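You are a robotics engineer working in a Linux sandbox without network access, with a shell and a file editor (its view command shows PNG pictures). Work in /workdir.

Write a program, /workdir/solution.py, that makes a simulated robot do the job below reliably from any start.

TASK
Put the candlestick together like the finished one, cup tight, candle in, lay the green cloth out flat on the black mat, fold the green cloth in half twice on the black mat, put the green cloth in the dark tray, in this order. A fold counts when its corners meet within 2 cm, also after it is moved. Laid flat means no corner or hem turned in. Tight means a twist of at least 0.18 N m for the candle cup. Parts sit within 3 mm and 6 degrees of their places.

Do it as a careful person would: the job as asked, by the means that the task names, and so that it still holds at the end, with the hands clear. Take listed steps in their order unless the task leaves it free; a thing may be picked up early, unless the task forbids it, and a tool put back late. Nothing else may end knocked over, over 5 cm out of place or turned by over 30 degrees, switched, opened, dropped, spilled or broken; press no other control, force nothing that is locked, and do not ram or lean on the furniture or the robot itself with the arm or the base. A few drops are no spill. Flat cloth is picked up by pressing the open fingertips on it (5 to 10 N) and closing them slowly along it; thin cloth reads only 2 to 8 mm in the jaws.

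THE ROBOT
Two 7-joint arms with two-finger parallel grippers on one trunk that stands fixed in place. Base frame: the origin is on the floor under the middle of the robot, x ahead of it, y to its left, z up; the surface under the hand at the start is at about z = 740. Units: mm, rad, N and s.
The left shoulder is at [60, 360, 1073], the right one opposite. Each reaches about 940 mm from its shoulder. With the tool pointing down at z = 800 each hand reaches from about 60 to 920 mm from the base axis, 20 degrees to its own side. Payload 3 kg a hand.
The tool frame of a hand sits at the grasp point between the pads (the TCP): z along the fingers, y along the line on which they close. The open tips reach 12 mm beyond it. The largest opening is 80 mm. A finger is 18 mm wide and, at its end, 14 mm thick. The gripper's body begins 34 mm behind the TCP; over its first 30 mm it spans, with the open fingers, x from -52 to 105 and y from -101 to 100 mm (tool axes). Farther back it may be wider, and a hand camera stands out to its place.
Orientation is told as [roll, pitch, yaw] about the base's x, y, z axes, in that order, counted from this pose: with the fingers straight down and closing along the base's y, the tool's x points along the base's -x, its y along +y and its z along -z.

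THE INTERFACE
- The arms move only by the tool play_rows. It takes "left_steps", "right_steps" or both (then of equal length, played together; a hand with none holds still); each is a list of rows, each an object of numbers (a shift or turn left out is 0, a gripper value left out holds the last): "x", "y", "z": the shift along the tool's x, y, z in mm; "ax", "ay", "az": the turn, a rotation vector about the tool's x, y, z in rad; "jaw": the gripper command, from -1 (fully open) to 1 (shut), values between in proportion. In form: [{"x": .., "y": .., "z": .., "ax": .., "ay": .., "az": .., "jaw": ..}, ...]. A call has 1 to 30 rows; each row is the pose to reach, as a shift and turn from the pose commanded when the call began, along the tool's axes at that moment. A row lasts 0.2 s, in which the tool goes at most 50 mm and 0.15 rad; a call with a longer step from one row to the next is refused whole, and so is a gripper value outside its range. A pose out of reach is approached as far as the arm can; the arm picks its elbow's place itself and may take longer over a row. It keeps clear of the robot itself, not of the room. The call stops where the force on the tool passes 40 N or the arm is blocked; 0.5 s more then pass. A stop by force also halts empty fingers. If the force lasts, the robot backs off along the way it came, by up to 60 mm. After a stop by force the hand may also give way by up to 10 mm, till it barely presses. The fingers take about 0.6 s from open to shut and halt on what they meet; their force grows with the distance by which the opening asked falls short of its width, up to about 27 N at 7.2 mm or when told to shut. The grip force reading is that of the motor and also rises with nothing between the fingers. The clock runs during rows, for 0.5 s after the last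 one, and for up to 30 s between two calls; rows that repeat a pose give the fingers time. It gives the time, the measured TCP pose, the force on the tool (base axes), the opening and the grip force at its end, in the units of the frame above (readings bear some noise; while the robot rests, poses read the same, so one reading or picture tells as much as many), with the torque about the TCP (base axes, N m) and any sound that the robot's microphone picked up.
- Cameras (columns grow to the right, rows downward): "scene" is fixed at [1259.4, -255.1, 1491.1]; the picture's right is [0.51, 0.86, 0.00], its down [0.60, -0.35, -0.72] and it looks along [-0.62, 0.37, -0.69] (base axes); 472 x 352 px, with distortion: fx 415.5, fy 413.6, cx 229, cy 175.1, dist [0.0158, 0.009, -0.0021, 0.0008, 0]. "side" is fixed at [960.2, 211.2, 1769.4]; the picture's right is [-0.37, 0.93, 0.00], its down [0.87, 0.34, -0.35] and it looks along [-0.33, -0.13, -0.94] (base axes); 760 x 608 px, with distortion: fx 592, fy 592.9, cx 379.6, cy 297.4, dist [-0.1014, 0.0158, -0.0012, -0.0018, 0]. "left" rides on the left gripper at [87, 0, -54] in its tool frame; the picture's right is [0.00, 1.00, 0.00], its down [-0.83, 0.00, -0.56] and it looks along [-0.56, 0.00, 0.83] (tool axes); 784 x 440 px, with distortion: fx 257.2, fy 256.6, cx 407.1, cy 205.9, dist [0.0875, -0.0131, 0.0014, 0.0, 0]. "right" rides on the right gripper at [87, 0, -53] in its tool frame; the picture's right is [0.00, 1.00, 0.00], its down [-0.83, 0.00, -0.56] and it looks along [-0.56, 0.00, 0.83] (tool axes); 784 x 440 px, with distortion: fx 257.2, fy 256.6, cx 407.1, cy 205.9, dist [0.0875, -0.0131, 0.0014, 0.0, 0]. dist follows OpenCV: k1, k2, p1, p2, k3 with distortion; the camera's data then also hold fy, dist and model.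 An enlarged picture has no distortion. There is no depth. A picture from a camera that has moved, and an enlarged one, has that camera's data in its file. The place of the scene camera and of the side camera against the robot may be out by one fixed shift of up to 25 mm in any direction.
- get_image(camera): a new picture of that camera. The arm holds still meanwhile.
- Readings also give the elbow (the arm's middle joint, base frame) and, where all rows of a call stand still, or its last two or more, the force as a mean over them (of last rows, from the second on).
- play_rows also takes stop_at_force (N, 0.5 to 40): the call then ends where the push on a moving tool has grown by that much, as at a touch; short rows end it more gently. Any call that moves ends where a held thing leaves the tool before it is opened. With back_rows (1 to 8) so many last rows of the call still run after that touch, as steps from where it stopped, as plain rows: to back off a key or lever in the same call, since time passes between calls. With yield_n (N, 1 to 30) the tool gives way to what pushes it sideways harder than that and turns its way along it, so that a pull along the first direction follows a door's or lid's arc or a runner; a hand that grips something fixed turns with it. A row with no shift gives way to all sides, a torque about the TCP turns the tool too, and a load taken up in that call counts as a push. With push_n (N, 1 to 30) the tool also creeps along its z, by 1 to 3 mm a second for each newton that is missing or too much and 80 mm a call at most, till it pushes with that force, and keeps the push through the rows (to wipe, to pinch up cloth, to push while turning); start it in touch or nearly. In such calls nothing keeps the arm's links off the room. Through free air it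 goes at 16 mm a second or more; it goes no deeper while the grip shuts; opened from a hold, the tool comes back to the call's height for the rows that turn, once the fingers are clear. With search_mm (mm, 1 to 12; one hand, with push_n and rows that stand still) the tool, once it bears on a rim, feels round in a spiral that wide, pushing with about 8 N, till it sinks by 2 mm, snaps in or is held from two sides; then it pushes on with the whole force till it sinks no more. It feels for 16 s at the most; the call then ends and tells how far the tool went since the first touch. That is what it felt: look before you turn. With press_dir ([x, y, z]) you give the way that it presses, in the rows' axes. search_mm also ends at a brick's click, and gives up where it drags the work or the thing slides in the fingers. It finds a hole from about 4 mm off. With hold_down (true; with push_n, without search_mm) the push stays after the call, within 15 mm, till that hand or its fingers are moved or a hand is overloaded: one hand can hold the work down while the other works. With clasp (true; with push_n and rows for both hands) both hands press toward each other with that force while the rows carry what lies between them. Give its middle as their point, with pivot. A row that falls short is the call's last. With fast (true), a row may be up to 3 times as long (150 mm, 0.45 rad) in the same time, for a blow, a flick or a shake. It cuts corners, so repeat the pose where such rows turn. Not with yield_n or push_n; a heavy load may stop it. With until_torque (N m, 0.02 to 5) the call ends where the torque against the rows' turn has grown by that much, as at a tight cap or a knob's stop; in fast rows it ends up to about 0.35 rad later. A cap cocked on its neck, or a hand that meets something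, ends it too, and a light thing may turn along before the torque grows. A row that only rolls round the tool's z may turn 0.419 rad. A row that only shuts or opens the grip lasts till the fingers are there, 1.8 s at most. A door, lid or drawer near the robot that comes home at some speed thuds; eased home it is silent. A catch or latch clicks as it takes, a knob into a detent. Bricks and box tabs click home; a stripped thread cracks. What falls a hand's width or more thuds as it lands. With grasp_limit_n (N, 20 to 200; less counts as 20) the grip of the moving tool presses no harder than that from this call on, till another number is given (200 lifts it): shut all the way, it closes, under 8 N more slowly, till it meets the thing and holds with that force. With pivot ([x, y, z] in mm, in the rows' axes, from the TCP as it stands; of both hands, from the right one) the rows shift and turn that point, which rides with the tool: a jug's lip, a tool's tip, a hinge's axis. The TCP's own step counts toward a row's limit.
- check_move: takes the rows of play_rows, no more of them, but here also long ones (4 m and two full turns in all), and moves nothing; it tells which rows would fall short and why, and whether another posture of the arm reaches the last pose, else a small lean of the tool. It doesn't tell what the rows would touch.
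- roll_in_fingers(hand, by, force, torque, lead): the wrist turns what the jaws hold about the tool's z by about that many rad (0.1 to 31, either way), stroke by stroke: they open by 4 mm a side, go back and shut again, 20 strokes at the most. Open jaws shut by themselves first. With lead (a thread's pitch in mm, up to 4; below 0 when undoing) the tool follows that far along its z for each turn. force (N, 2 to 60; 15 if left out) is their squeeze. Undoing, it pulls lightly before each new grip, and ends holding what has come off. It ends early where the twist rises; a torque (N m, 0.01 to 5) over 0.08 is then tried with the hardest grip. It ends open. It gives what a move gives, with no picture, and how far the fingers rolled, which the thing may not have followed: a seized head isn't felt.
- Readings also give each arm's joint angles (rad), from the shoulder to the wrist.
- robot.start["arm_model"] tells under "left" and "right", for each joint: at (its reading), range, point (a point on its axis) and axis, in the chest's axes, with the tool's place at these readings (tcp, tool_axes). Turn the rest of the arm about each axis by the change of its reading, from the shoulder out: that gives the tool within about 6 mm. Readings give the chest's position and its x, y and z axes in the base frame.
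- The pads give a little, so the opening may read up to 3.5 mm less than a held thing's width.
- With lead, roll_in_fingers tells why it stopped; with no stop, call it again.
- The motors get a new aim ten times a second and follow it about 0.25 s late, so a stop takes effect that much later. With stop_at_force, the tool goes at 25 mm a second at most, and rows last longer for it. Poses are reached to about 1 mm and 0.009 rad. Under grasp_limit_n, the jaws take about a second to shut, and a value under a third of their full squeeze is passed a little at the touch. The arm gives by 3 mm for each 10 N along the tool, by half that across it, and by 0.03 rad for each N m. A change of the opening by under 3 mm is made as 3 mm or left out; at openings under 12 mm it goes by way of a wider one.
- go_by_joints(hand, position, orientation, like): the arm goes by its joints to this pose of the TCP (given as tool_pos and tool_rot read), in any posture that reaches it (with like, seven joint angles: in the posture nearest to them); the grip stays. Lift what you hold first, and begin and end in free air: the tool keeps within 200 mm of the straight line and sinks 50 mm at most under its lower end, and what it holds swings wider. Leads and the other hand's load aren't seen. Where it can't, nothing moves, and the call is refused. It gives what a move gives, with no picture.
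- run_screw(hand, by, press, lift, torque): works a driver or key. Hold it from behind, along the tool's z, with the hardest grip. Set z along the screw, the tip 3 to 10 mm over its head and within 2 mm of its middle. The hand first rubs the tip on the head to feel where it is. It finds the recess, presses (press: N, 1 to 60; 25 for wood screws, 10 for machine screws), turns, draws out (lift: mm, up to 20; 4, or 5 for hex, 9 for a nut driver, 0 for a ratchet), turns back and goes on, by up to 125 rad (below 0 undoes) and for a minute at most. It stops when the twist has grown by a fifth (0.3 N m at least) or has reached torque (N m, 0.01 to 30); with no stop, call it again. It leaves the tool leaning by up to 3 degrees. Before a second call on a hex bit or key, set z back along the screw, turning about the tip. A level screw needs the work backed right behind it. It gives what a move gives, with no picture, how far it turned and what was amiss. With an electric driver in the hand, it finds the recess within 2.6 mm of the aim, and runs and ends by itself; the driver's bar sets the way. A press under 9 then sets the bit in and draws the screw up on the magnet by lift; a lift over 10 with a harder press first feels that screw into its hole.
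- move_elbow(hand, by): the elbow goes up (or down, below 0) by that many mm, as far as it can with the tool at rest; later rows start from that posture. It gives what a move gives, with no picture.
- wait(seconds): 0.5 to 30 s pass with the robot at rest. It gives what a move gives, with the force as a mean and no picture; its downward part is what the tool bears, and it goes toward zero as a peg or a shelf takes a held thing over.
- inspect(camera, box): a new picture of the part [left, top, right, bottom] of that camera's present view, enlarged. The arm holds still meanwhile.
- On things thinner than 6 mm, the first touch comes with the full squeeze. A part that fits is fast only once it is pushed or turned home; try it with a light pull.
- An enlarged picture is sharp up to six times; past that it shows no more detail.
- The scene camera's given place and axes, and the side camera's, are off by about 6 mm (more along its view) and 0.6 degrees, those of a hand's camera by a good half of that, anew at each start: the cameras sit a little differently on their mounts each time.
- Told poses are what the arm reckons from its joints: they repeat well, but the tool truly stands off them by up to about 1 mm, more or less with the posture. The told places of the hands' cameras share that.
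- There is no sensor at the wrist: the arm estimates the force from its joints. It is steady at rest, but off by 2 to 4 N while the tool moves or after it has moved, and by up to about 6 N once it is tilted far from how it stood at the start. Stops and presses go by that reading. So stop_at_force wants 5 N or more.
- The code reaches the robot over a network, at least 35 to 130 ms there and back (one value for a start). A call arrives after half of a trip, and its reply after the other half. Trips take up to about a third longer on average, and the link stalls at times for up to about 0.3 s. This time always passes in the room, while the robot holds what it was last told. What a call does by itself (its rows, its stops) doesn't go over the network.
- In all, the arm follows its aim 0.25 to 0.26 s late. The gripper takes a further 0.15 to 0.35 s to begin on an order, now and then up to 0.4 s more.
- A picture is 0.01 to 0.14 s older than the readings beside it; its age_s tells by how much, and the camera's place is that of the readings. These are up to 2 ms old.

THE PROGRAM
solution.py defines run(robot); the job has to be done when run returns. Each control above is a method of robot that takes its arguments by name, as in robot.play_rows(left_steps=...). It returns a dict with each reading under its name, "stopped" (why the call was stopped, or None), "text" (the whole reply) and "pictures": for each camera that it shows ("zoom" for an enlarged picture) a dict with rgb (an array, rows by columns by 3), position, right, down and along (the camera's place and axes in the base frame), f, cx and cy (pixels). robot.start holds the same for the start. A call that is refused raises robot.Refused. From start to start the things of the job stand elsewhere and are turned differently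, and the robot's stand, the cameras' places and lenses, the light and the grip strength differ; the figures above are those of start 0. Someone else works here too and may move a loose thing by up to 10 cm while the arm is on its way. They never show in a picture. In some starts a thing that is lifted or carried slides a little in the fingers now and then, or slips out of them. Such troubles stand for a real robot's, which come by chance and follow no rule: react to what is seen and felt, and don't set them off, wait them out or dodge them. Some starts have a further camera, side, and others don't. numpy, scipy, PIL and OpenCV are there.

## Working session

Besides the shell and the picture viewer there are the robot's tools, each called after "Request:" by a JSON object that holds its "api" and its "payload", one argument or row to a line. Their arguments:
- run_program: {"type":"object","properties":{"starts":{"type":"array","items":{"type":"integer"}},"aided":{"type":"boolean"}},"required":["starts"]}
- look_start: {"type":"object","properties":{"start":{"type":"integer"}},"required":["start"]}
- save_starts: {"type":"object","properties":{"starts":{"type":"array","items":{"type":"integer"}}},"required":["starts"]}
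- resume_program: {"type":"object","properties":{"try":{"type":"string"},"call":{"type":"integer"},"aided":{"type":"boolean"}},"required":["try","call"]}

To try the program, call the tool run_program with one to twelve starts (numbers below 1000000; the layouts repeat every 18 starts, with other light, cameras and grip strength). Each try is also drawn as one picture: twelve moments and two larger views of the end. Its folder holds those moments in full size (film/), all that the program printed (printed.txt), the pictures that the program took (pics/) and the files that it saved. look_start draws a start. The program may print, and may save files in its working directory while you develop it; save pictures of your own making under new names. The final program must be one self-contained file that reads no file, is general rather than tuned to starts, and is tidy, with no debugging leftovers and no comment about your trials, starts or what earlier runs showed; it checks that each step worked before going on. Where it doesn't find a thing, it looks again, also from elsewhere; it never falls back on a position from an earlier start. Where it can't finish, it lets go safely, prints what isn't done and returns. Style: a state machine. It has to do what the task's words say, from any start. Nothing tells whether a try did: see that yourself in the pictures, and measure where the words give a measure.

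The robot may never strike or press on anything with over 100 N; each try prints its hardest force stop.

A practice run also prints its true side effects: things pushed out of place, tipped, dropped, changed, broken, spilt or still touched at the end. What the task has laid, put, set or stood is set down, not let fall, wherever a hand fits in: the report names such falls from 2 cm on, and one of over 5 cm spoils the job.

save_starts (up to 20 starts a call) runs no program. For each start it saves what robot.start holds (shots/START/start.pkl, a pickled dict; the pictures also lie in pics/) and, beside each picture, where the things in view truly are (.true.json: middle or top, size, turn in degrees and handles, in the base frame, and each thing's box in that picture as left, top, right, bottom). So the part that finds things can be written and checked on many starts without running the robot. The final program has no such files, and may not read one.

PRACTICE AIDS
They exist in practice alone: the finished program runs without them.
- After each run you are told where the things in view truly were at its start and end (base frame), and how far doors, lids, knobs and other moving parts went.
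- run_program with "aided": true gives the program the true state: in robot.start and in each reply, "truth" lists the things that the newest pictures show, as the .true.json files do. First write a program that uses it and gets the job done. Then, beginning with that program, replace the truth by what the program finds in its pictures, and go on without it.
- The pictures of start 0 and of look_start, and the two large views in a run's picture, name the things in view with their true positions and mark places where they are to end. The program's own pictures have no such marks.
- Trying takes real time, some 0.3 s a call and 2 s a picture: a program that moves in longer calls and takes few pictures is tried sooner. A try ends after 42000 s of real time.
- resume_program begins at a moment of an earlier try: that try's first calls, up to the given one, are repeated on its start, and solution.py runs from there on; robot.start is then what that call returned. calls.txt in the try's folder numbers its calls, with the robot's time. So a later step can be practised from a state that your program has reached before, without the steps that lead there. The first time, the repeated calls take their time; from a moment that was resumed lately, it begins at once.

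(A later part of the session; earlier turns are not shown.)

```bash
cd /workdir; cat src/00_head.py src/10_geometry.py src/20_arms.py
```

```text
"""Put a candlestick together, then spread, fold and put away a cloth.

Lengths are in mm, angles in rad, all in the robot's base frame.  The file holds, in this order: poses and
cameras, the arms, seeing the table, keeping clear of things, the candlestick, the cloth, and the state machine.
"""
import collections
import contextlib
import dataclasses
import enum
import functools
import itertools
import math
from dataclasses import dataclass

import cv2
import numpy as np
from scipy import ndimage
from scipy.optimize import least_squares, linear_sum_assignment
from scipy.spatial import ConvexHull, KDTree
from scipy.spatial.transform import Rotation
from scipy.stats import siegelslopes

HANDS = ("left", "right")
SHOULDER = {"left": np.array([60.0, 360.0, 1073.0]), "right": np.array([60.0, -360.0, 1073.0])}
YAW_RANGE = {"left": (-3.35, 1.80), "right": (-1.80, 3.35)}  # about the way from the shoulder to the hand
ARM_SPAN = 719.0  # shoulder to wrist, stretched out
UPPER_ARM, FOREARM = 327.0, 393.0
WRIST_BACK, WRIST_ASIDE = 207.0, 88.0  # the wrist joint, from the TCP
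TIP = 12.0  # the fingertips reach this far beyond the TCP
TABLE_GUESS = 740.0
MAT_THICKNESS = 2.0
TRAY_RIM, TRAY_FLOOR = 25.0, 5.0
CLOTH_SIDE, STRIPE_PITCH, STRIPE_WIDTH = 292.0, 48.7, 9.5
UP = np.array([0.0, 0.0, 1.0])
SQUARE = np.array([[-1.0, -1.0, 0.0], [1.0, -1.0, 0.0], [1.0, 1.0, 0.0], [-1.0, 1.0, 0.0]])
FINGERS_DOWN = np.diag([-1.0, 1.0, -1.0])


class Setback(Exception):
    """A step did not work; the state machine looks again and tries anew."""


# ---------------------------------------------------------------------------------------------------------------
# Poses and cameras
# ---------------------------------------------------------------------------------------------------------------

def norm(v):
    return float(np.linalg.norm(v))


def unit(v):
    return np.asarray(v, float) / max(norm(v), 1e-9)


def way(angle):
    return np.array([math.cos(angle), math.sin(angle)])


def angle_of(v):
    return math.atan2(v[1], v[0])


def wrap(angle, period=2 * math.pi):
    return (angle + period / 2) % period - period / 2


def left_of(v):
    return np.array([-v[1], v[0]])


def at(xy, z):
    """Points of the plane, put at a height."""
    xy = np.asarray(xy, float)[..., :2]
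    return np.concatenate([xy, np.broadcast_to(np.asarray(z, float)[..., None], xy.shape[:-1] + (1,))], -1)


def lean_turn(lean):
    return Rotation.from_rotvec([lean[1], -lean[0], 0.0]).as_matrix()


class Pose:
    """A tool pose: the TCP, the yaw (not wrapped) and the lean, a level vector toward which the fingers point."""

    def __init__(self, point, yaw=0.0, lean=(0.0, 0.0)):
        self.point = np.array(point, float)
        self.yaw = float(yaw)
        self.lean = np.array(lean, float)
        self.axes = lean_turn(self.lean) @ Rotation.from_euler("z", self.yaw).as_matrix() @ FINGERS_DOWN

    @classmethod
    def from_axes(cls, point, axes, yaw_near):
        lean = unit(axes[:2, 2]) * math.atan2(norm(axes[:2, 2]), -axes[2, 2])
        upright = lean_turn(lean).T @ axes @ FINGERS_DOWN
        return cls(point, yaw_near + wrap(angle_of(upright[:2, 0]) - yaw_near), lean)

    def to(self, point):
        return Pose(point, self.yaw, self.lean)

    def moved(self, shift):
        return self.to(self.point + shift)

    def at_height(self, z):
        return self.to(at(self.point, z))

    def turned(self, angle):
        return Pose(self.point, self.yaw + angle, self.lean)

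    def swung(self, angle):
        """Turned about the vertical, lean and all."""
        return Pose(self.point, self.yaw + angle, norm(self.lean) * way(angle_of(self.lean) + angle))

    def blend(self, other, share):
        pairs = ((self.point, other.point), (self.yaw, other.yaw), (self.lean, other.lean))
        return Pose(*(a + share * (b - a) for a, b in pairs))

    def angle_to(self, other):
        return abs(other.yaw - self.yaw) + norm(other.lean - self.lean)

    def place(self, points):
        """Tool coordinates to base coordinates."""
        return self.point + np.asarray(points) @ self.axes.T


def heading(hand, point):
    return angle_of(np.asarray(point)[:2] - SHOULDER[hand][:2])


def wrist_of(hand, pose):
    along = pose.axes[:, 2]
    back = pose.point - WRIST_BACK * along
    home = SHOULDER[hand] - back
    return back + WRIST_ASIDE * unit(home - (home @ along) * along)


def reach_left(hand, pose):
    """How much farther the arm could stretch in this pose."""
    return ARM_SPAN - norm(wrist_of(hand, pose) - SHOULDER[hand])


def yaw_allowed(hand, pose):
    low, high = YAW_RANGE[hand]
    return low <= pose.yaw - heading(hand, pose.point) <= high


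def drawn_in(hand, pose, spare=4.0):
    """The pose, moved level toward the shoulder as far as the reach demands."""
    inward = at(-3.0 * way(heading(hand, pose.point)), 0.0)
    nearer = (pose.moved(count * inward) for count in range(100))
    return next((pose for pose in nearer if reach_left(hand, pose) >= spare), pose)


def within_reach(hand, point, yaw, spare=8.0, most=0.7):
    """The pose at this point that leans outward no more than the reach demands, or None."""
    for tilt in np.arange(0.0, most + 1e-6, 0.025):
        pose = Pose(point, yaw, tilt * way(heading(hand, point)))
        if reach_left(hand, pose) >= spare:
            return pose
    return None


class View:
    """A picture with the camera that took it."""

    def __init__(self, picture, camera, gains=1.0):
        self.camera = camera
        self.rgb = np.ascontiguousarray(np.minimum(np.round(picture["rgb"] * np.float32(gains)), 255), np.uint8)
        self.told_position = np.array(picture["position"], float)
        told = np.array([picture["right"], picture["down"], picture["along"]], float).T
        self.told_axes = Rotation.from_matrix(told).as_matrix()
        self.focal = np.array([picture["f"], picture.get("fy", picture["f"])], float)
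        self.middle = np.array([picture["cx"], picture["cy"]], float)
        self.dist = np.array(picture.get("dist", np.zeros(5)), float)
        self.size = np.array(self.rgb.shape[1::-1])
        self.hidden = np.zeros(self.rgb.shape[:2], np.uint8)
        self.correct(np.zeros(6))

    def hsv(self):
        """Hue (degrees, red in the middle of -60 to 300), saturation and value of each pixel."""
        smooth = cv2.GaussianBlur(self.rgb.astype(np.float32) / 255, (0, 0), 0.8)
        hue, saturation, value = cv2.split(cv2.cvtColor(smooth, cv2.COLOR_RGB2HSV))
        return (hue + 60) % 360 - 60, saturation, value

    def tint(self):
        """Green over red, blue over green and the green itself, each as a share of the table top's."""
        red, green, blue = cv2.split(cv2.GaussianBlur(self.rgb.astype(np.float32), (0, 0), 0.7) + 2.0)
        maps = green / red, blue / green, green
        wood = (np.abs(maps[0] - 0.87) < 0.1) & (np.abs(maps[1] - 0.76) < 0.14) & (red > 60)
        usual = [np.median(values[wood]) for values in maps] if wood.mean() > 0.05 else (0.87, 0.76, 120.0)
        return tuple(values / level for values, level in zip(maps, usual))

    def paint(self, mask, points, value=1):
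        """Draw a convex solid into a mask of this picture."""
        pixels = self.project(points)
        pixels = pixels[pixels[:, 0] > -1e4]
        if len(pixels) > 2:
            cv2.fillConvexPoly(mask, cv2.convexHull(np.round(pixels * 16).astype(np.int32)), value, shift=4)
        return mask

    def white_balance(self, solids):
        """The gains that take the camera's colour cast off these white solids."""
        mask = np.zeros_like(self.hidden)
        for points in solids:
            self.paint(mask, points)
        colours = self.rgb[cv2.erode(mask, np.ones((9, 9), np.uint8)) > 0] + 2.0
        lit = colours[(colours[:, 1] > np.percentile(colours[:, 1], 30)) & (colours.max(1) < 250)]
        return np.clip(np.median(lit[:, 1:2] / lit, 0), 0.8, 1.25) if len(lit) > 500 else np.ones(3)

    def correct(self, error):
        """Allow for the camera's seat on its mount: a shift and a turn, in the camera's axes."""
        self.position = self.told_position + self.told_axes @ error[:3]
        self.axes = self.told_axes @ Rotation.from_rotvec(error[3:]).as_matrix()
        return self

    def project(self, points):
        """Pixels of points; those behind or far beside the camera land outside the picture."""
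        local = (np.asarray(points, float) - self.position) @ self.axes
        depth = np.maximum(local[..., 2], 1e-3)
        x, y = local[..., 0] / depth, local[..., 1] / depth
        r2 = x * x + y * y
        k1, k2, p1, p2, k3 = self.dist
        gain = 1 + r2 * (k1 + r2 * (k2 + r2 * k3))
        bent = np.stack([x * gain + 2 * p1 * x * y + p2 * (r2 + 2 * x * x),
                         y * gain + p1 * (r2 + 2 * y * y) + 2 * p2 * x * y], -1)
        return np.where((r2 < 4.0)[..., None], bent * self.focal + self.middle, -1e4)

    def sees(self, points, border=2.0):
        """Which points lie in the picture and not behind a hand."""
        pixels = self.project(points)
        inside = np.all((pixels >= border) & (pixels <= self.size - 1 - border), -1)
        index = np.clip(pixels, 0, self.size - 1).astype(int)
        return inside & (self.hidden[index[..., 1], index[..., 0]] == 0)

    def on_plane(self, pixels, z):
        """Where the rays through these pixels meet the level plane at z."""
        flat = (np.asarray(pixels, float).reshape(-1, 1, 2) - self.middle) / self.focal
        flat = cv2.undistortPoints(flat, np.eye(3), self.dist).reshape(-1, 2)
        rays = at(flat, 1.0) @ self.axes.T
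        return self.position + rays * ((z - self.position[2]) / np.minimum(rays[:, 2], -1e-3))[:, None]

    def sample(self, points, image=None):
        """The picture's values (or those of a map made from it) at a 2-D array of points."""
        pixels = self.project(points).astype(np.float32)
        image = self.rgb if image is None else np.asarray(image, np.float32)
        return cv2.remap(image, pixels[..., 0], pixels[..., 1], cv2.INTER_LINEAR)


class Grid:
    """A patch of the table as an array: rows along x, columns along y."""

    def __init__(self, low, high, cell):
        self.low, self.cell = np.array(low, float), cell
        steps = [np.arange(a, b, cell) for a, b in zip(low, high)]
        self.xy = np.stack(np.meshgrid(*steps, indexing="ij"), -1)
        self.shape = self.xy.shape[:2]

    def lookup(self, array, points, outside=0):
        index = np.round((np.asarray(points)[..., :2] - self.low) / self.cell).astype(int)
        inside = np.all((index >= 0) & (index < self.shape), -1)
        index = np.clip(index, 0, np.array(self.shape) - 1)
        return np.where(inside, array[index[..., 0], index[..., 1]], outside)

    def outline(self, mask):
        """The points round the largest patch of a mask, anticlockwise from above."""
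        contours, _ = cv2.findContours(mask.astype(np.uint8), cv2.RETR_EXTERNAL, cv2.CHAIN_APPROX_NONE)
        contour = max(contours, key=cv2.contourArea)[:, 0, ::-1].astype(np.float32)
        turning = 1 if cv2.contourArea(contour, oriented=True) > 0 else -1
        return self.low + contour[::turning].astype(float) * self.cell


@dataclass
class Rectangle:
    """A level rectangle whose first axis is the one nearest to the base's x."""
    centre: np.ndarray
    size: np.ndarray
    yaw: float

    @classmethod
    def around(cls, points):
        centre, size, degrees = cv2.minAreaRect(np.asarray(points, np.float32))
        yaw = wrap(math.radians(degrees), math.pi / 2)
        swapped = abs(wrap(math.radians(degrees) - yaw, math.pi)) > 1.0
        return cls(np.array(centre), np.array(size[::-1] if swapped else size), yaw)

    @property
    def axes(self):
        return np.array([way(self.yaw), left_of(way(self.yaw))])

    def place(self, local):
        return self.centre + np.asarray(local, float) @ self.axes

    def local(self, points):
        return (np.asarray(points, float)[..., :2] - self.centre) @ self.axes.T

    def corners(self):
        """Near right, far right, far left, near left."""
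        return self.place(np.array([[-1, -1], [1, -1], [1, 1], [-1, 1]]) * self.size / 2)

    def outside(self, points):
        """How far points lie outside (below 0: inside)."""
        return np.max(np.abs(self.local(points)) - self.size / 2, -1)


def box_corners(x, y, z):
    return np.array(list(itertools.product(x, y, z)), float)


def hand_solids(opening):
    """A hand as convex solids, each given by its corners in the tool frame; the fingers come first."""
    half = opening / 2
    finger = np.r_[box_corners((-10, 10), (half, half + 14), (-8, TIP)),
                   box_corners((-11, 11), (half + 4, half + 29), (-34, -24))]
    ring = np.array([way(angle) for angle in np.linspace(0, 2 * math.pi, 10, endpoint=False)])
    return [finger, finger * [1, -1, 1],
            box_corners((-22, 22), (-101, 101), (-100, -34)),
            box_corners((-52, -22), (-16, 16), (-78, -43)),
            box_corners((72, 105), (-15, 15), (-78, -44)),
            box_corners((22, 80), (-8, 8), (-100, -72)),
            box_corners((-25, 25), (0, 92), (-145, -110)),
            np.r_[at(46 * ring, -100), at(55 * ring, -210)]]


@functools.cache
def hand_skin(opening):
    """Points all over each solid of a hand."""
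    return [filled(corners, 9.0) for corners in hand_solids(opening)]


def filled(corners, spacing):
    """Points all over a convex solid."""
    hull = ConvexHull(corners)
    points = [corners]
    for a, b, c in corners[hull.simplices]:
        count = math.ceil(max(norm(b - a), norm(c - a), norm(c - b)) / spacing)
        shares = np.array([(i, j) for i in range(count + 1) for j in range(count + 1 - i)]) / count
        points.append(a + shares @ np.array([b - a, c - a]))
    points = np.concatenate(points)
    return points[np.unique(np.round(points / (0.7 * spacing)), axis=0, return_index=True)[1]]


# ---------------------------------------------------------------------------------------------------------------
# The arms
# ---------------------------------------------------------------------------------------------------------------

class Arms:
    """Moves the hands through poses given in the base frame, and takes pictures."""

    ROWS_PER_CALL = 30
    TURN_PER_ROW = 0.135
    ROLL_PER_ROW = 0.38

    def __init__(self, robot):
        self.robot = robot
        self.reading = robot.start
        self.fell_short = False
        self.camera_error = {hand: np.zeros(6) for hand in HANDS}
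        self.aim = {hand: self.pose(hand) for hand in HANDS}
        self.unsure = dict.fromkeys(HANDS, False)
        self.gains = {}
        for hand in HANDS:
            fingers = [self.pose(hand).place(corners) for corners in hand_solids(self.width(hand))[:2]]
            self.gains[hand] = View(robot.start["pictures"][hand], hand).white_balance(fingers)

    def pose(self, hand):
        """The measured pose; the last joint tells how far the wrist is wound up."""
        point = self.reading[hand + "_tool_pos"]
        axes = Rotation.from_euler("xyz", self.reading[hand + "_tool_rot"]).as_matrix() @ FINGERS_DOWN
        wound = self.reading[hand + "_joint angles"][6]
        return Pose.from_axes(point, axes, heading(hand, point) + (wound if hand == "left" else -wound))

    def width(self, hand):
        return self.reading[hand + "_width"]

    def force(self, hand):
        return np.array(self.reading[hand + "_ft_force"], float)

    def twist(self, hand):
        return self.reading[hand + "_torque"][2]

    def row(self, hand, pose, width):
        start = self.aim[hand]
        shift = start.axes.T @ (pose.point - start.point)
        turn = Rotation.from_matrix(start.axes.T @ pose.axes).as_rotvec()
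        if norm(pose.lean - start.lean) < 1e-9:
            turn = np.array([0.0, 0.0, start.yaw - pose.yaw])
        elif abs(pose.yaw - start.yaw) > math.pi:
            turn *= 1 - 2 * math.pi / norm(turn)
        row = dict(zip(("x", "y", "z", "ax", "ay", "az"), map(float, np.r_[shift, turn])))
        if width is not None:
            row["jaw"] = float(np.clip(1 - width / 40, -1, 1))
        return row

    def play(self, poses, widths=None, **options):
        """One call: for each hand a list of poses, one to a row, and maybe one of openings.  Tells why it stopped."""
        steps = {hand + "_steps": [self.row(hand, pose, widths[hand][i] if widths else None)
                                   for i, pose in enumerate(rows)] for hand, rows in poses.items()}
        before = dict(self.aim)
        self.reading = self.robot.play_rows(**steps, **options)
        stopped = self.reading["stopped"]
        self.fell_short = "out of reach" in self.reading["text"]
        for hand, rows in poses.items():
            self.track_aim(hand, [before[hand]] + rows, stopped, "push_n" in options)
        return stopped

    def track_aim(self, hand, rows, stopped, pushed):
        """Rows count from the commanded pose, which is not told: follow it from the rows and the readings.

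        A push leaves it deeper than the hand is; by how much shows after the next move through free air."""
        measured = self.pose(hand)
        free = norm(self.force(hand)) < 7.0
        if stopped or pushed or self.fell_short:
            self.aim[hand], self.unsure[hand] = measured, pushed and not stopped
        elif self.unsure[hand] and free and norm(rows[-1].point - rows[0].point) > 10.0:
            self.aim[hand], self.unsure[hand] = measured, False
        else:
            astray = norm(measured.point - rows[-1].point) > 4.0 or rows[-1].angle_to(measured) > 0.05
            self.aim[hand] = rows[-1].blend(measured, free * (0.6 if astray else 0.25))

    def follow(self, paths, step=40.0, width=None, rest=0, **options):
        """Go through waypoints, both hands in step.  Tells why it stopped, or None."""
        rows = {hand: [] for hand in paths}
        here = {hand: self.aim[hand] for hand in paths}
        for leg in zip(*paths.values()):
            goals = dict(zip(paths, leg))
            count = max(self.rows_needed(here[hand], goals[hand], step) for hand in paths)
            for hand in paths:
                rows[hand] += [here[hand].blend(goals[hand], (i + 1) / count) for i in range(count)]
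            here = goals
        rows = {hand: poses + poses[-1:] * rest for hand, poses in rows.items()}
        total = len(next(iter(rows.values())))
        first = 0
        while first < total:
            last = self.end_of_call(rows, first, total)
            part = {hand: poses[first:last] for hand, poses in rows.items()}
            widths = None if width is None else {hand: [width] * (last - first) for hand in paths}
            if any(self.rows_needed(self.aim[hand], part[hand][0], 46.0, 0.148) > 1 for hand in paths):
                stopped = self.follow({hand: part[hand][:1] for hand in paths}, min(step, 30.0), width, **options)
                last = first + 1
            else:
                stopped = self.play(part, widths, **options)
            if stopped:
                return stopped
            first = last
        return None

    def rows_needed(self, start, goal, step, turn=TURN_PER_ROW):
        only_rolls = norm(goal.point - start.point) < 1e-6 and norm(goal.lean - start.lean) < 1e-9
        turns = start.angle_to(goal) / (self.ROLL_PER_ROW + 1e-6 if only_rolls else turn)
        return max(1, math.ceil(max(norm(goal.point - start.point) / step, turns) - 1e-6))

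    def end_of_call(self, rows, first, total):
        """A call takes 30 rows and well under half a turn."""
        last = first + 1
        while last < min(total, first + self.ROWS_PER_CALL) and all(
                self.aim[hand].angle_to(poses[last]) < 2.9 for hand, poses in rows.items()):
            last += 1
        return last

    def can_follow(self, paths):
        """Whether the robot reckons that it can go through these waypoints."""
        rows = {hand: [] for hand in paths}
        here = {hand: self.aim[hand] for hand in paths}
        for leg in zip(*paths.values()):
            goals = dict(zip(paths, leg))
            count = max(self.rows_needed(here[hand], goals[hand], 600.0, 1.2) for hand in paths)
            for hand in paths:
                rows[hand] += [self.row(hand, here[hand].blend(goals[hand], (i + 1) / count), None)
                               for i in range(count)]
            here = goals
        try:
            reply = self.robot.check_move(**{hand + "_steps": steps for hand, steps in rows.items()})
        except self.robot.Refused:
            return False
        return "would fall short" not in reply["text"]

    def move(self, hand, *poses, **options):
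        return self.follow({hand: poses}, **options)

    def roll(self, hand, angle, per_row=ROLL_PER_ROW, **options):
        """Turn a hand about its own axis, in one call."""
        count = max(1, math.ceil(abs(angle) / per_row))
        return self.play({hand: [self.aim[hand].turned(angle * (k + 1) / count) for k in range(count)]}, **options)

    def centre(self, hand, offset, xy):
        """Bring a point that rides with the tool over a place, going by the readings."""
        for _ in range(3):
            miss = xy - self.pose(hand).place(offset)[:2]
            if norm(miss) > 0.45:
                self.move(hand, self.aim[hand].moved(at(0.85 * miss, 0.0)))

    def jaws(self, width, *hands, **options):
        """Open or shut the jaws; a call that ends early, as when soft things give, is repeated."""
        for _ in range(4):
            if not self.play({hand: [self.aim[hand]] for hand in hands}, {hand: [width] for hand in hands}, **options):
                return

    def wait(self, seconds):
        self.reading = self.robot.wait(seconds=seconds)

    def view(self, picture, camera):
        view = View(picture, camera, self.gains[camera]).correct(self.camera_error[camera])
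        for hand in HANDS:
            solids = hand_skin(4 * round(self.width(hand) / 4))
            for points in solids[:3] if hand == camera else solids:
                view.paint(view.hidden, self.pose(hand).place(points))
        margin = 2 * int(view.focal[0] / 60) + 1
        view.hidden = cv2.dilate(view.hidden, np.ones((margin, margin), np.uint8))
        return view

    def look(self, camera):
        return self.view(self.robot.get_image(camera=camera)["pictures"][camera], camera)

    def lens(self, hand):
        """The hand's camera as it stands now, without a new picture."""
        start = self.robot.start
        view = View(start["pictures"][hand], hand)
        axes = Rotation.from_euler("xyz", start[hand + "_tool_rot"]).as_matrix() @ FINGERS_DOWN
        pose = self.pose(hand)
        view.told_position = pose.place(axes.T @ (view.told_position - start[hand + "_tool_pos"]))
        view.told_axes = pose.axes @ axes.T @ view.told_axes
        return view.correct(self.camera_error[hand])

    def zoom(self, hand, points):
        """An enlarged picture from the hand's camera that takes in these points."""
        lens = self.lens(hand)
        pixels = np.clip(lens.project(points).reshape(-1, 2), 0, lens.size)
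        low, high = pixels.min(0), pixels.max(0)
        size = lens.size * np.clip(np.max((high - low) / lens.size), 1 / 6, 0.95)
        corner = np.clip((low + high - size) / 2, 0, lens.size - size)
        box = [int(v) for v in np.r_[corner, corner + size]]
        return self.view(self.robot.inspect(camera=hand, box=box)["pictures"]["zoom"], hand)
```

```bash
cd /workdir; cat src/30_table.py src/40_parts.py
```

```text
# ---------------------------------------------------------------------------------------------------------------
# Seeing the table: colours, the mat, the tray and the cloth
# ---------------------------------------------------------------------------------------------------------------

def green(view):
    hue, saturation, value = view.hsv
    return (hue > 100) & (hue < 178) & (saturation > 0.2) & (saturation * value > 0.03)


def black(view):
    _, saturation, value = view.hsv
    return (saturation * value < 0.06) & (value < 0.36)


def brown(view):
    green_share, blue_share, _ = view.tint
    return closed((green_share < 1.0) & (blue_share > 1.15 * green_share), 2)


def disc(radius):
    size = 2 * int(round(radius)) + 1
    return cv2.getStructuringElement(cv2.MORPH_ELLIPSE, (size, size))


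def opened(mask, radius):
    return cv2.morphologyEx(mask.astype(np.uint8), cv2.MORPH_OPEN, disc(radius)) > 0


def closed(mask, radius):
    return cv2.morphologyEx(mask.astype(np.uint8), cv2.MORPH_CLOSE, disc(radius)) > 0


def grown(mask, radius):
    return cv2.dilate(mask.astype(np.uint8), disc(radius)) > 0


def patches(mask):
    """The connected patches of a mask, largest first."""
    count, labels, stats, _ = cv2.connectedComponentsWithStats(mask.astype(np.uint8))
    return [labels == k for k in sorted(range(1, count), key=lambda k: -stats[k, cv2.CC_STAT_AREA])[:40]]


def seen_as(colour, views, grid, z):
    """The cells of a level plane that have this colour in most of the views that show them."""
    points = at(grid.xy, z)
    shown = np.array([view.sees(points) for view in views])
    votes = np.array([view.sample(points, colour(view)) for view in views])
    return (votes * shown).sum(0) > 0.5 * shown.sum(0)


def cloth_pixels(view):
    """Green, with the white stripes that lie between or beside it."""
    hue, saturation, value = view.hsv
    body = opened(green(view), 1)
    reach = view.focal[0] * 16.0 / (view.position[2] - TABLE_GUESS)
    gap = cv2.distanceTransform((~body).astype(np.uint8), cv2.DIST_L2, 3)
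    mat_level = value[black(view) & (gap > reach) & (gap < 3 * reach)]
    bright = value > 1.6 * (np.median(mat_level) if len(mat_level) > 50 else 0.2)
    stripes = bright & ((saturation < 0.17) | ((hue > 55) & (hue < 190))) & (gap < reach)
    return closed(body | stripes, max(1, reach / 8)) & (view.hidden == 0)


def find_mat(views, table_z):
    """The large black square, roughly; None if no view shows it."""
    grid = Grid((350, -700), (1250, 700), 3.0)
    dark = seen_as(lambda view: black(view) | cloth_pixels(view), views, grid, table_z + MAT_THICKNESS)
    for patch in patches(opened(ndimage.binary_fill_holes(dark), 8)):
        mat = Rectangle.around(grid.xy[patch])
        if 250 < mat.size.min() and mat.size.max() < 520 and patch.sum() * grid.cell ** 2 > 0.8 * mat.size.prod():
            return mat
    return None


def mat_edge_pixels(view, mat, table_z, reach):
    """Pixels on the mat's edges, each with the number of its edge and the height of the rim that shows."""
    found = []
    offsets = np.linspace(-reach - 3, reach + 3, 61)
    corners = mat.corners()
    for edge in range(4):
        start, end = corners[edge], corners[(edge + 1) % 4]
        outward = -left_of(unit(end - start))
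        z = table_z + (0.0 if (view.position[:2] - start) @ outward > 0 else MAT_THICKNESS)
        feet = start + np.linspace(0.04, 0.96, 24)[:, None] * (end - start)
        points = at(feet[:, None] + offsets[:, None] * outward, z)
        levels = ndimage.uniform_filter1d(view.sample(points, view.rgb[..., 0]), 3, axis=1)
        for line, level, shown in zip(points, levels, view.sees(points, 6).all(1)):
            inside, outside = level[:6].mean(), level[-6:].mean()
            bright = level > (inside + outside) / 2
            steps = np.flatnonzero(np.diff(bright))
            if shown and inside < 85 and outside > 1.7 * inside and len(steps) == 1:
                k = steps[0]
                share = ((inside + outside) / 2 - level[k]) / (level[k + 1] - level[k])
                found.append((*view.project(line[k] + share * (line[k + 1] - line[k])), edge, z))
    return np.array(found).reshape(-1, 4)


def fit_mat_and_cameras(views, mat, table_z):
    """The mat's edges must coincide in all views: that tells how each hand's camera sits on its mount."""
    spread = np.array([3.0, 3.0, 3.0, 0.006, 0.006, 0.006])

    def unpack(x):
        return Rectangle(x[:2], x[2:4], x[4] / 200), {hand: x[5 + 6 * k:11 + 6 * k] * spread
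                                                      for k, hand in enumerate(HANDS)}

    def misses(x, marks):
        rectangle, errors = unpack(x)
        parts = [0.3 * x[5:]]
        for view, mark in zip(views, marks):
            if len(mark):
                local = rectangle.local(view.correct(errors[view.camera]).on_plane(mark[:, :2], mark[:, 3]))
                edge = mark[:, 2].astype(int)
                axis, sign = (edge + 1) % 2, np.array([-1, 1, 1, -1])[edge]
                parts.append(sign * local[np.arange(len(edge)), axis] - rectangle.size[axis] / 2)
        return np.concatenate(parts)

    x = np.r_[mat.centre, mat.size, mat.yaw * 200, np.zeros(12)]
    for reach in (16.0, 6.0, 3.0):
        marks = [mat_edge_pixels(view, unpack(x)[0], table_z, reach) for view in views]
        x = least_squares(misses, x, args=(marks,), loss="soft_l1", f_scale=0.4).x
        rest = misses(x, marks)[12:]
    mat, errors = unpack(x)
    for view in views:
        view.correct(errors[view.camera])
    if len(rest) < 100 or np.median(np.abs(rest)) > 1.0:
        raise Setback("the mat's edges do not agree between the pictures")
    return mat, errors


def find_tray(views, table_z):
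    """The rim of the dark tray, or None.  Only steep views count, for its floor shines in the others."""
    grid = Grid((450, -700), (1150, 800), 2.5)
    points = at(grid.xy, table_z + TRAY_RIM)
    shown = np.array([view.sees(points) & (np.linalg.norm(grid.xy - view.position[:2], axis=-1) < 480.0)
                      for view in views])
    votes = np.array([view.sample(points, brown(view)) > 0.5 for view in views]) & shown
    dark = ndimage.binary_fill_holes(votes.sum(0) > 0.7 * shown.sum(0))
    for patch in patches(opened(dark, 10)):
        tray = Rectangle.around(grid.xy[patch])
        if 190 < tray.size.min() and tray.size.max() < 260 and patch.sum() * grid.cell ** 2 > 0.9 * tray.size.prod():
            return tray
    return None


def map_table(views, mat, grid, table_z):
    """Where the table is, and how high things may stand on it: all space is solid that no view looks through."""
    bare = []
    for view in views:
        green_share, blue_share, _ = view.tint
        wood = (np.abs(green_share - 1.0) < 0.09) & (blue_share > 0.86) & (blue_share < 1.3)
        mask = view.paint(wood.astype(np.uint8), at(grid.xy[mat.outside(grid.xy) < 3.0], table_z))
        bare.append(opened(mask | cloth_pixels(view), 2) & (view.hidden == 0))

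    def looked_through(points):
        pixels = [np.clip(view.project(points), 0, view.size - 1).round().astype(int) for view in views]
        return sum(view.sees(points) & mask[spots[..., 1], spots[..., 0]]
                   for view, mask, spots in zip(views, bare, pixels))

    free = looked_through(at(grid.xy, table_z))
    wood = patches(opened(free > 1, 2))[0]
    hull = cv2.convexHull(np.argwhere(wood)[:, ::-1].astype(np.int32))
    columns = np.flatnonzero(wood.any(0))
    fronts = grid.xy[wood.argmax(0)[columns], columns]
    slope, start = siegelslopes(*fronts.T)
    top = (cv2.fillConvexPoly(np.zeros(grid.shape, np.uint8), hull, 1) > 0) & (grid.xy @ [1.0, -slope] >= start)
    solid, heights = opened(top & (free == 0), 1), np.zeros(grid.shape)
    for height in np.arange(10.0, 290.0, 10.0):
        heights[solid] = height
        solid[solid] = looked_through(at(grid.xy[solid], table_z + height)) == 0
    return top, heights


@dataclass
class Tip:
    """A point of the cloth's outline that is worth a pinch."""
    point: np.ndarray
    inward: np.ndarray
    sides: np.ndarray  # the ways in which the outline leaves it
    likeness: float  # how well it looks like one of the cloth's own corners, up to 1


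class Shape:
    """The cloth from above."""

    @classmethod
    def seen_in(cls, view, z, around):
        """The cloth near a place, or None."""
        grid = Grid(around - 330, around + 330, 1.0)
        found = patches(opened(closed(view.sample(at(grid.xy, z), cloth_pixels(view)) > 0.5, 2), 1.5))
        return cls(view, z, grid, found[0]) if found and found[0].sum() > 3000 else None

    def __init__(self, view, z, grid, mask):
        self.grid, points = grid, at(grid.xy, z)
        self.mask = ndimage.binary_fill_holes(mask)
        self.shown = view.sees(points)
        self.outline = self.grid.outline(self.mask)
        self.area = float(self.mask.sum())
        self.centre = self.grid.xy[self.mask].mean(0)
        colour = view.sample(points).astype(float) + 1
        paleness = colour[..., 0] / colour[..., 1]
        self.stripes = self.mask & (paleness > (np.percentile(paleness[self.mask], 35) + 1) / 2)

    @property
    def whole(self):
        return bool(self.shown[grown(self.mask, 3)].all())

    def covers(self, points):
        return self.grid.lookup(self.mask, points, False)

    def corners(self):
        """The outline's points nearest to the corners of the rectangle round it."""
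        return [self.outline[np.argmin(np.linalg.norm(self.outline - corner, axis=1))]
                for corner in Rectangle.around(self.outline).corners()]

    def meeting_points(self):
        """Taken as four-sided: where its edges would meet, and how far the cloth stays short of each such point."""
        frame, points, gaps = Rectangle.around(self.outline), [], []
        local = frame.local(self.outline)
        for signs in SQUARE[:, :2]:
            inset = frame.size / 2 - local * signs
            edges = []
            for along, across in (inset.T, inset.T[::-1]):
                on_edge = (along > 35.0) & (along < 110.0) & (across < 35.0)
                edges.append(np.polyfit(along[on_edge], across[on_edge], 1) if on_edge.sum() > 10 else np.zeros(2))
            (slope, start), (other_slope, other_start) = edges
            meeting = np.linalg.lstsq([[-slope, 1.0], [1.0, -other_slope]], [start, other_start], rcond=None)[0]
            points.append(frame.place((frame.size / 2 - meeting) * signs))
            gaps.append((inset - meeting).sum(1).min() / math.sqrt(2))
        return np.array(points), np.array(gaps)

    def misfit(self, size):
        """By how many mm the outline departs from a rectangle of this size, in its sides, corners or area."""
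        points, gaps = self.meeting_points()
        sides = np.linalg.norm(points - np.roll(points, -1, 0), axis=1)
        return max(np.abs(sides - np.tile(size, 2)).max(), 1.6 * gaps.max(),
                   1.5 * abs(self.area - math.prod(size)) / sum(size))

    def corner_faults(self):
        """Taken as the open cloth: by about how many mm it is turned in at each corner, going by the hems' lengths,
        by how blunt the corner is and by its stripes."""
        corners, tips = np.array(self.corners()), self.tips()
        short = CLOTH_SIDE - np.linalg.norm(corners - np.roll(corners, -1, 0), axis=1)
        likeness = np.array([max((tip.likeness for tip in tips if norm(tip.point - corner) < 15.0), default=0.0)
                             for corner in corners])
        return np.max([short, np.roll(short, 1), 1.5 * self.meeting_points()[1], 24.0 * (1.0 - likeness)], 0)

    def tips(self, bluntest=2.45):
        ring = ndimage.gaussian_filter1d(self.outline, 1.5, axis=0, mode="wrap")
        back, ahead = np.roll(ring, 22, 0) - ring, np.roll(ring, -22, 0) - ring
        angles = np.arctan2(ahead[:, 0] * back[:, 1] - ahead[:, 1] * back[:, 0], (back * ahead).sum(1)) % (2 * math.pi)
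        sharpest = ndimage.minimum_filter1d(angles, 25, mode="wrap")
        tips = []
        for k in np.flatnonzero((angles == sharpest) & (angles < bluntest)):
            around = np.roll(self.outline, 50 - k, 0)[:101]
            if self.grid.lookup(self.shown, around[50] + 8 * box_corners((-1, 1), (-1, 1), (0,))[:, :2]).all():
                near = around[40:61]
                point = near[np.argmin(near @ (unit(back[k]) + unit(ahead[k])))]
                sides = np.array([unit(around[80:92].mean(0) - around[55:62].mean(0)),
                                  unit(around[9:21].mean(0) - around[39:46].mean(0))])
                tips.append(Tip(point, unit(sides.sum(0)), sides, self.corner_likeness(point, sides)))
        return tips

    def hem_ends(self, tip):
        """How far the outline runs straight on from a tip: a point near the end of each long run."""
        ring = np.roll(self.outline, -np.argmin(np.linalg.norm(self.outline - tip.point, axis=1)), 0) - tip.point
        ends = []
        for turning in (1, -1):
            run = ring[::turning]
            straight = [k for k in range(40, min(len(run) // 2, 330), 4) if norm(run[k]) < CLOTH_SIDE
                        and np.abs(run[:k] @ left_of(unit(run[k]))).max() < 8.0]
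            if straight and norm(run[straight[-1]]) > 175.0:
                along = unit(run[straight[-1]])
                for back in (30.0, 70.0):
                    point = tip.point + run[np.argmin(np.abs(run[:straight[-1]] @ along - norm(run[straight[-1]]) + back))]
                    ends.append(Tip(point, turning * left_of(along), np.array([along, -along]), 0.0))
        return ends

    def weave(self, point):
        """The direction of the threads near a point, up to a quarter turn."""
        slopes = np.gradient(ndimage.gaussian_filter(self.stripes.astype(float), 2.0))
        slope = slopes[0] + 1j * slopes[1]
        weight = np.exp(-((self.grid.xy - point) ** 2).sum(-1) / 35.0 ** 2) * ~grown(~self.mask, 4)
        return float(np.angle((weight * slope ** 4 / (np.abs(slope) ** 2 + 1e-9)).sum()) / 4)

    def corner_likeness(self, point, sides):
        """A true corner is square, and the stripes run along one of its hems at their proper distances."""
        along, across = np.meshgrid(np.arange(4.0, 46.0, 2.0), np.arange(1.0, 66.0, 1.0))
        best = 0.0
        for first, second in (sides, sides[::-1]):
            for slant in np.linspace(-0.2, 0.2, 5):
                spots = point + along[..., None] * first + (across + slant * along)[..., None] * second
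                inside = self.covers(spots)
                seen = self.grid.lookup(self.stripes, spots, False)
                for start, scale in itertools.product((0.0, STRIPE_WIDTH), (0.86, 0.93, 1.0, 1.06)):
                    due = (across / scale + start) % STRIPE_PITCH < STRIPE_WIDTH
                    due &= inside & (across > 1.5 * start)
                    overlap = 2 * (seen & due).sum() / (seen.sum() + due.sum() + 1)
                    best = max(best, overlap * min(1.0, inside.mean() + 0.1))
        return best * math.exp(-(sides[0] @ sides[1] / 0.55) ** 2)


# ---------------------------------------------------------------------------------------------------------------
# Seeing the candlestick's parts
# ---------------------------------------------------------------------------------------------------------------

def ramp(values, low, high):
    return np.clip((values - low) / (high - low), 0.0, 1.0)


def brass(view):
    """From 0 to 1: yellower than the table, or a highlight."""
    green_share, blue_share, brightness = view.tint
    return np.maximum(ramp(blue_share, 0.86, 0.6), ramp(green_share, 1.04, 1.09) * ramp(brightness, 1.3, 1.55))


def wax(view):
    green_share, blue_share, _ = view.tint
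    return ramp(green_share, 0.8, 0.45) * ramp(blue_share, 0.65, 0.82)


@functools.lru_cache(maxsize=40)
def blurred(colour, view, pixels):
    return cv2.GaussianBlur(colour(view), (0, 0), pixels)


@dataclass(frozen=True)
class Part:
    """A turned part."""
    name: str
    profile: tuple  # (height, radius) from the bottom up
    grip: float  # the TCP's height over the part's bottom
    width: float  # between the fingers
    falls: tuple = ()  # the tilts at which it may come to rest after a fall
    waist: tuple = ()  # the grip and the width when it has fallen
    slack: float = 0.0  # set down so much short of a quarter turn, it still rocks upright
    colour: object = brass

    @property
    def height(self):
        return self.profile[-1][0]

    @property
    def radius(self):
        return max(radius for _, radius in self.profile)

    @property
    def reversible(self):
        return self.profile[0][1] == self.profile[-1][1]


ON_SIDE, UPSIDE_DOWN = math.pi / 2, math.pi
FOOT = Part("foot", ((0, 46), (5, 46), (12, 36), (24, 12), (28, 12)), 122.0, 6.0)
BALL = Part("ball", ((0, 9), (3, 13.5), (8, 17), (13, 18), (18, 17), (23, 13.5), (26, 9)), 17.0, 35.0,
            (ON_SIDE - 0.15,), (16.0, 35.0), 0.4)
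STEM = Part("stem", ((0, 12), (4, 12), (8, 8), (42, 8), (46, 12), (50, 12)), 47.0, 23.5,
            (ON_SIDE,), (28.0, 16.0), 0.16)
COLLAR = Part("collar", ((0, 9), (3, 14.5), (13, 14.5), (16, 9)), 15.0, 28.5, (ON_SIDE,), (14.0, 28.5), 0.5)
PAN = Part("drip pan", ((0, 10.5), (5, 14), (10.5, 27), (17, 27)), 16.0, 52.5, (UPSIDE_DOWN,), (11.5, 52.5), 0.16)
CUP = Part("cup", ((0, 8), (3, 8), (11.5, 14), (29, 13.2), (36.3, 15.5)), 28.0, 29.0,
           (ON_SIDE - 0.06, UPSIDE_DOWN), (23.0, 28.0), 0.22)
CANDLE = Part("candle", ((0, 10.5), (90, 10.5), (94, 5)), 80.0, 21.0, (ON_SIDE,), (68.0, 21.0), 0.04, wax)
PARTS = (FOOT, BALL, STEM, COLLAR, PAN, CUP, CANDLE)
ROD_RADIUS, ROD_TOP, WICK_TOP = 3.0, 141.0, 100.0


def rings(profile, count):
    circle = np.array([way(angle) for angle in np.linspace(0, 2 * math.pi, count, endpoint=False)])
    return np.array([at(radius * circle, float(height)) for height, radius in profile])


class Stance:
    """How a part rests: the spot under its middle, and its lean, a level vector toward which its bottom points."""

    def __init__(self, part, spot, lean=(0.0, 0.0)):
        self.part, self.spot, self.lean = part, np.array(spot, float), np.array(lean, float)
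        self.place, self.tilt = self.spot[:2], norm(self.lean)
        self.turn = lean_turn(self.lean)
        shape = rings(part.profile, 24) @ self.turn.T
        self.base = self.spot - at(self.turn[:2, 2] * part.height / 2, shape[..., 2].min())
        self.points = self.base + shape

    def on_axis(self, height):
        return self.base + height * self.turn[:, 2]

    def swung(self, angle):
        return Stance(self.part, self.spot, self.tilt * way(angle_of(self.lean) + angle))


def silhouette(view, stance):
    """Points on the outline of a part as a camera sees it, counted from its spot, and which way is out at each."""
    profile = stance.part.profile
    points = rings(profile, 72)
    outward = at(rings([(0, 1)], 72)[0], 0.0)
    closed_profile = np.array([(profile[0][0], 0.0), *profile, (profile[-1][0], 0.0)], float)
    rise, spread = np.diff(closed_profile, axis=0).T
    normals = rise[:, None, None] * outward - spread[:, None, None] * UP
    eye = (view.position - stance.base) @ stance.turn
    facing = (normals * (eye - points[[0, *range(len(points))]])).sum(-1)
    round_about = np.cross(UP, outward)
    marks = [(points[i, k], round_about[k], unit(normals[i, k]) + unit(normals[i + 1, k]))
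             for i, k in zip(*np.nonzero(facing[:-1] * facing[1:] < 0))
             if k % max(1, round(25.0 / profile[i][1])) == 0]
    for i, k in zip(*np.nonzero((facing * np.roll(facing, -1, 1))[1:-1] < 0)):
        low, high = points[i, k], points[i + 1, k]
        marks += [(low + share * (high - low), high - low, normals[i + 1, k])
                  for share in np.arange(1.0, norm(high - low), 3.0) / norm(high - low)]
    edge, tangents, hints = map(np.array, zip(*marks))
    out = np.cross(tangents, eye - edge)
    out *= (np.sign((out * hints).sum(1)) / np.linalg.norm(out, axis=1))[:, None]
    edge, out, points = stance.base + edge @ stance.turn.T, out @ stance.turn.T, stance.base + points @ stance.turn.T
    mask = np.zeros(view.rgb.shape[:2], np.uint8)
    for pair in zip(points, points[1:]):
        view.paint(mask, np.concatenate(pair))
    clear = max(1.0, 2.0 * norm(eye) / view.focal[0])
    outer = view.sample((edge + clear * out)[None], mask)[0] < 0.5
    return edge[outer] - stance.spot, out[outer]


def agreement(view, colour, outline, spots, blur):
    """For each of these spots: how well the picture's colour edges follow the outline, up to 1; None if unseen."""
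    offsets, out = outline
    shown = view.sees(spots.mean(0) + offsets, 4)
    if shown.sum() < max(8, 0.5 * len(shown)):
        return None
    pixel = norm(view.position - spots[0]) / view.focal[0]
    gap = max(blur, 1.3 * pixel)
    smooth = blurred(colour, view, round(0.5 * gap / pixel, 1))
    points = spots[:, None] + offsets[shown]
    return (view.sample(points - gap * out[shown], smooth) - view.sample(points + gap * out[shown], smooth)).mean(1)


def locate(views, stance, reach):
    """How well a part fits the pictures (up to 1) and where, looked for up to reach from where it is guessed.

    Near views count for more, and in the end each may differ from the others by as much as a camera errs."""
    lattice = at(np.array(list(itertools.product(range(-4, 5), repeat=2)), float), 0.0)
    outlines = [(view, silhouette(view, stance), norm(view.position - stance.spot))
                for view in views if view.sees(stance.spot + 5.0 * UP)]

    def weighed(score):
        rated = [(score(view, outline, far), far ** -2) for view, outline, far in outlines]
        rated = [pair for pair in rated if pair[0] is not None]
        return sum(value * weight for value, weight in rated) / sum(weight for _, weight in rated) if rated else None

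    def best_nearby(view, outline, far):
        scores = agreement(view, stance.part.colour, outline, spot + lattice[::2] * far / 1200.0, 0.8)
        return None if scores is None else scores.max()

    spot, step = stance.spot, reach / 4
    while step > 0.06:
        spots = spot + step * lattice
        fits = weighed(lambda view, outline, _: agreement(view, stance.part.colour, outline, spots, max(step, 0.8)))
        if fits is None:
            return 0.0, stance
        spot, step = spots[np.argmax(fits)], step / 3
    return float(max(fits.max(), weighed(best_nearby) or 0.0)), Stance(stance.part, spot, stance.lean)


def best_fit(views, stances, reach):
    return max((locate(views, stance, reach) for stance in stances), key=lambda fitted: fitted[0])


def locate_lying(views, stance, reach):
    """Like locate, for a part on its side that may point any way."""
    step = min(0.35, 14.0 / stance.part.height)
    fit, stance = best_fit(views, [stance.swung(angle) for angle in np.arange(0.0, 2 * math.pi, step)], reach)
    for step in (step / 3, step / 8):
        fit, stance = best_fit(views, [stance.swung(angle) for angle in (-step, 0.0, step, math.pi)], 2.0)
    return fit, stance


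def locate_any_way_up(views, part, spot, reach):
    """Like locate, for a part that may have fallen over."""
    fits = [(locate if tilt in (0.0, UPSIDE_DOWN) else locate_lying)(views, Stance(part, spot, (tilt, 0.0)), reach)
            for tilt in (0.0, *part.falls)]
    return max(fits, key=lambda fitted: fitted[0])


def thickest(grid, mask, z):
    """The spots where a mask is thicker than round about, the thickest first."""
    depth = ndimage.gaussian_filter(ndimage.distance_transform_edt(mask), 1.0)
    peaks = (depth == ndimage.maximum_filter(depth, 11)) & (depth > 2.0)
    return list(at(grid.xy[peaks][np.argsort(-depth[peaks])], z))


def find_parts(views, parts, table_z, taken=lambda places: False):
    """The stances of these parts within the right hand's reach, at places that are not taken by other things.

    Those not seen are left out."""
    grid = Grid((500, -750), (1050, 450), 2.0)
    points = at(grid.xy, table_z + 9.0)
    shown = np.array([view.sees(points) for view in views])
    near = (np.linalg.norm(grid.xy - SHOULDER["right"][:2], axis=-1) < 940.0) & np.logical_not(taken(grid.xy))
    found = {}
    for colour in (brass, wax):
        wanted = [part for part in parts if part.colour is colour]
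        votes = np.array([view.sample(points, closed(colour(view) > 0.6, 2)) for view in views]) * shown
        solid = ndimage.binary_fill_holes((votes.sum(0) > np.maximum(0.7 * shown.sum(0), 1.5)) & near)
        spots = thickest(grid, solid, table_z)[:20]
        fits = [[locate(views, Stance(part, spot), 8.0) for spot in spots] for part in wanted]
        scores = np.array([[fit for fit, _ in row] for row in fits], ndmin=2)
        found.update({wanted[i]: fits[i][k][1] for i, k in zip(*linear_sum_assignment(scores, maximize=True))
                      if scores[i, k] > 0.58})
        while missing := [part for part in wanted if part not in found]:
            for stance in found.values():
                solid &= KDTree(filled(stance.points.reshape(-1, 3), 3.0)[:, :2]).query(grid.xy, 1, 0, 2, 4.0)[0] > 4.0
            spots = [at(grid.xy[patch].mean(0), table_z) for patch in patches(opened(solid, 2))[:4]]
            spots += [spot for spot in thickest(grid, solid, table_z)[:3]
                      if all(norm(spot - other) > 6.0 for other in spots)]
            fit, stance = max((locate_any_way_up(views, part, spot, 6.0) for part in missing for spot in spots),
                              key=lambda fitted: fitted[0], default=(0.0, None))
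            if fit < 0.46:
                break
            found[stance.part] = stance
    return found
```

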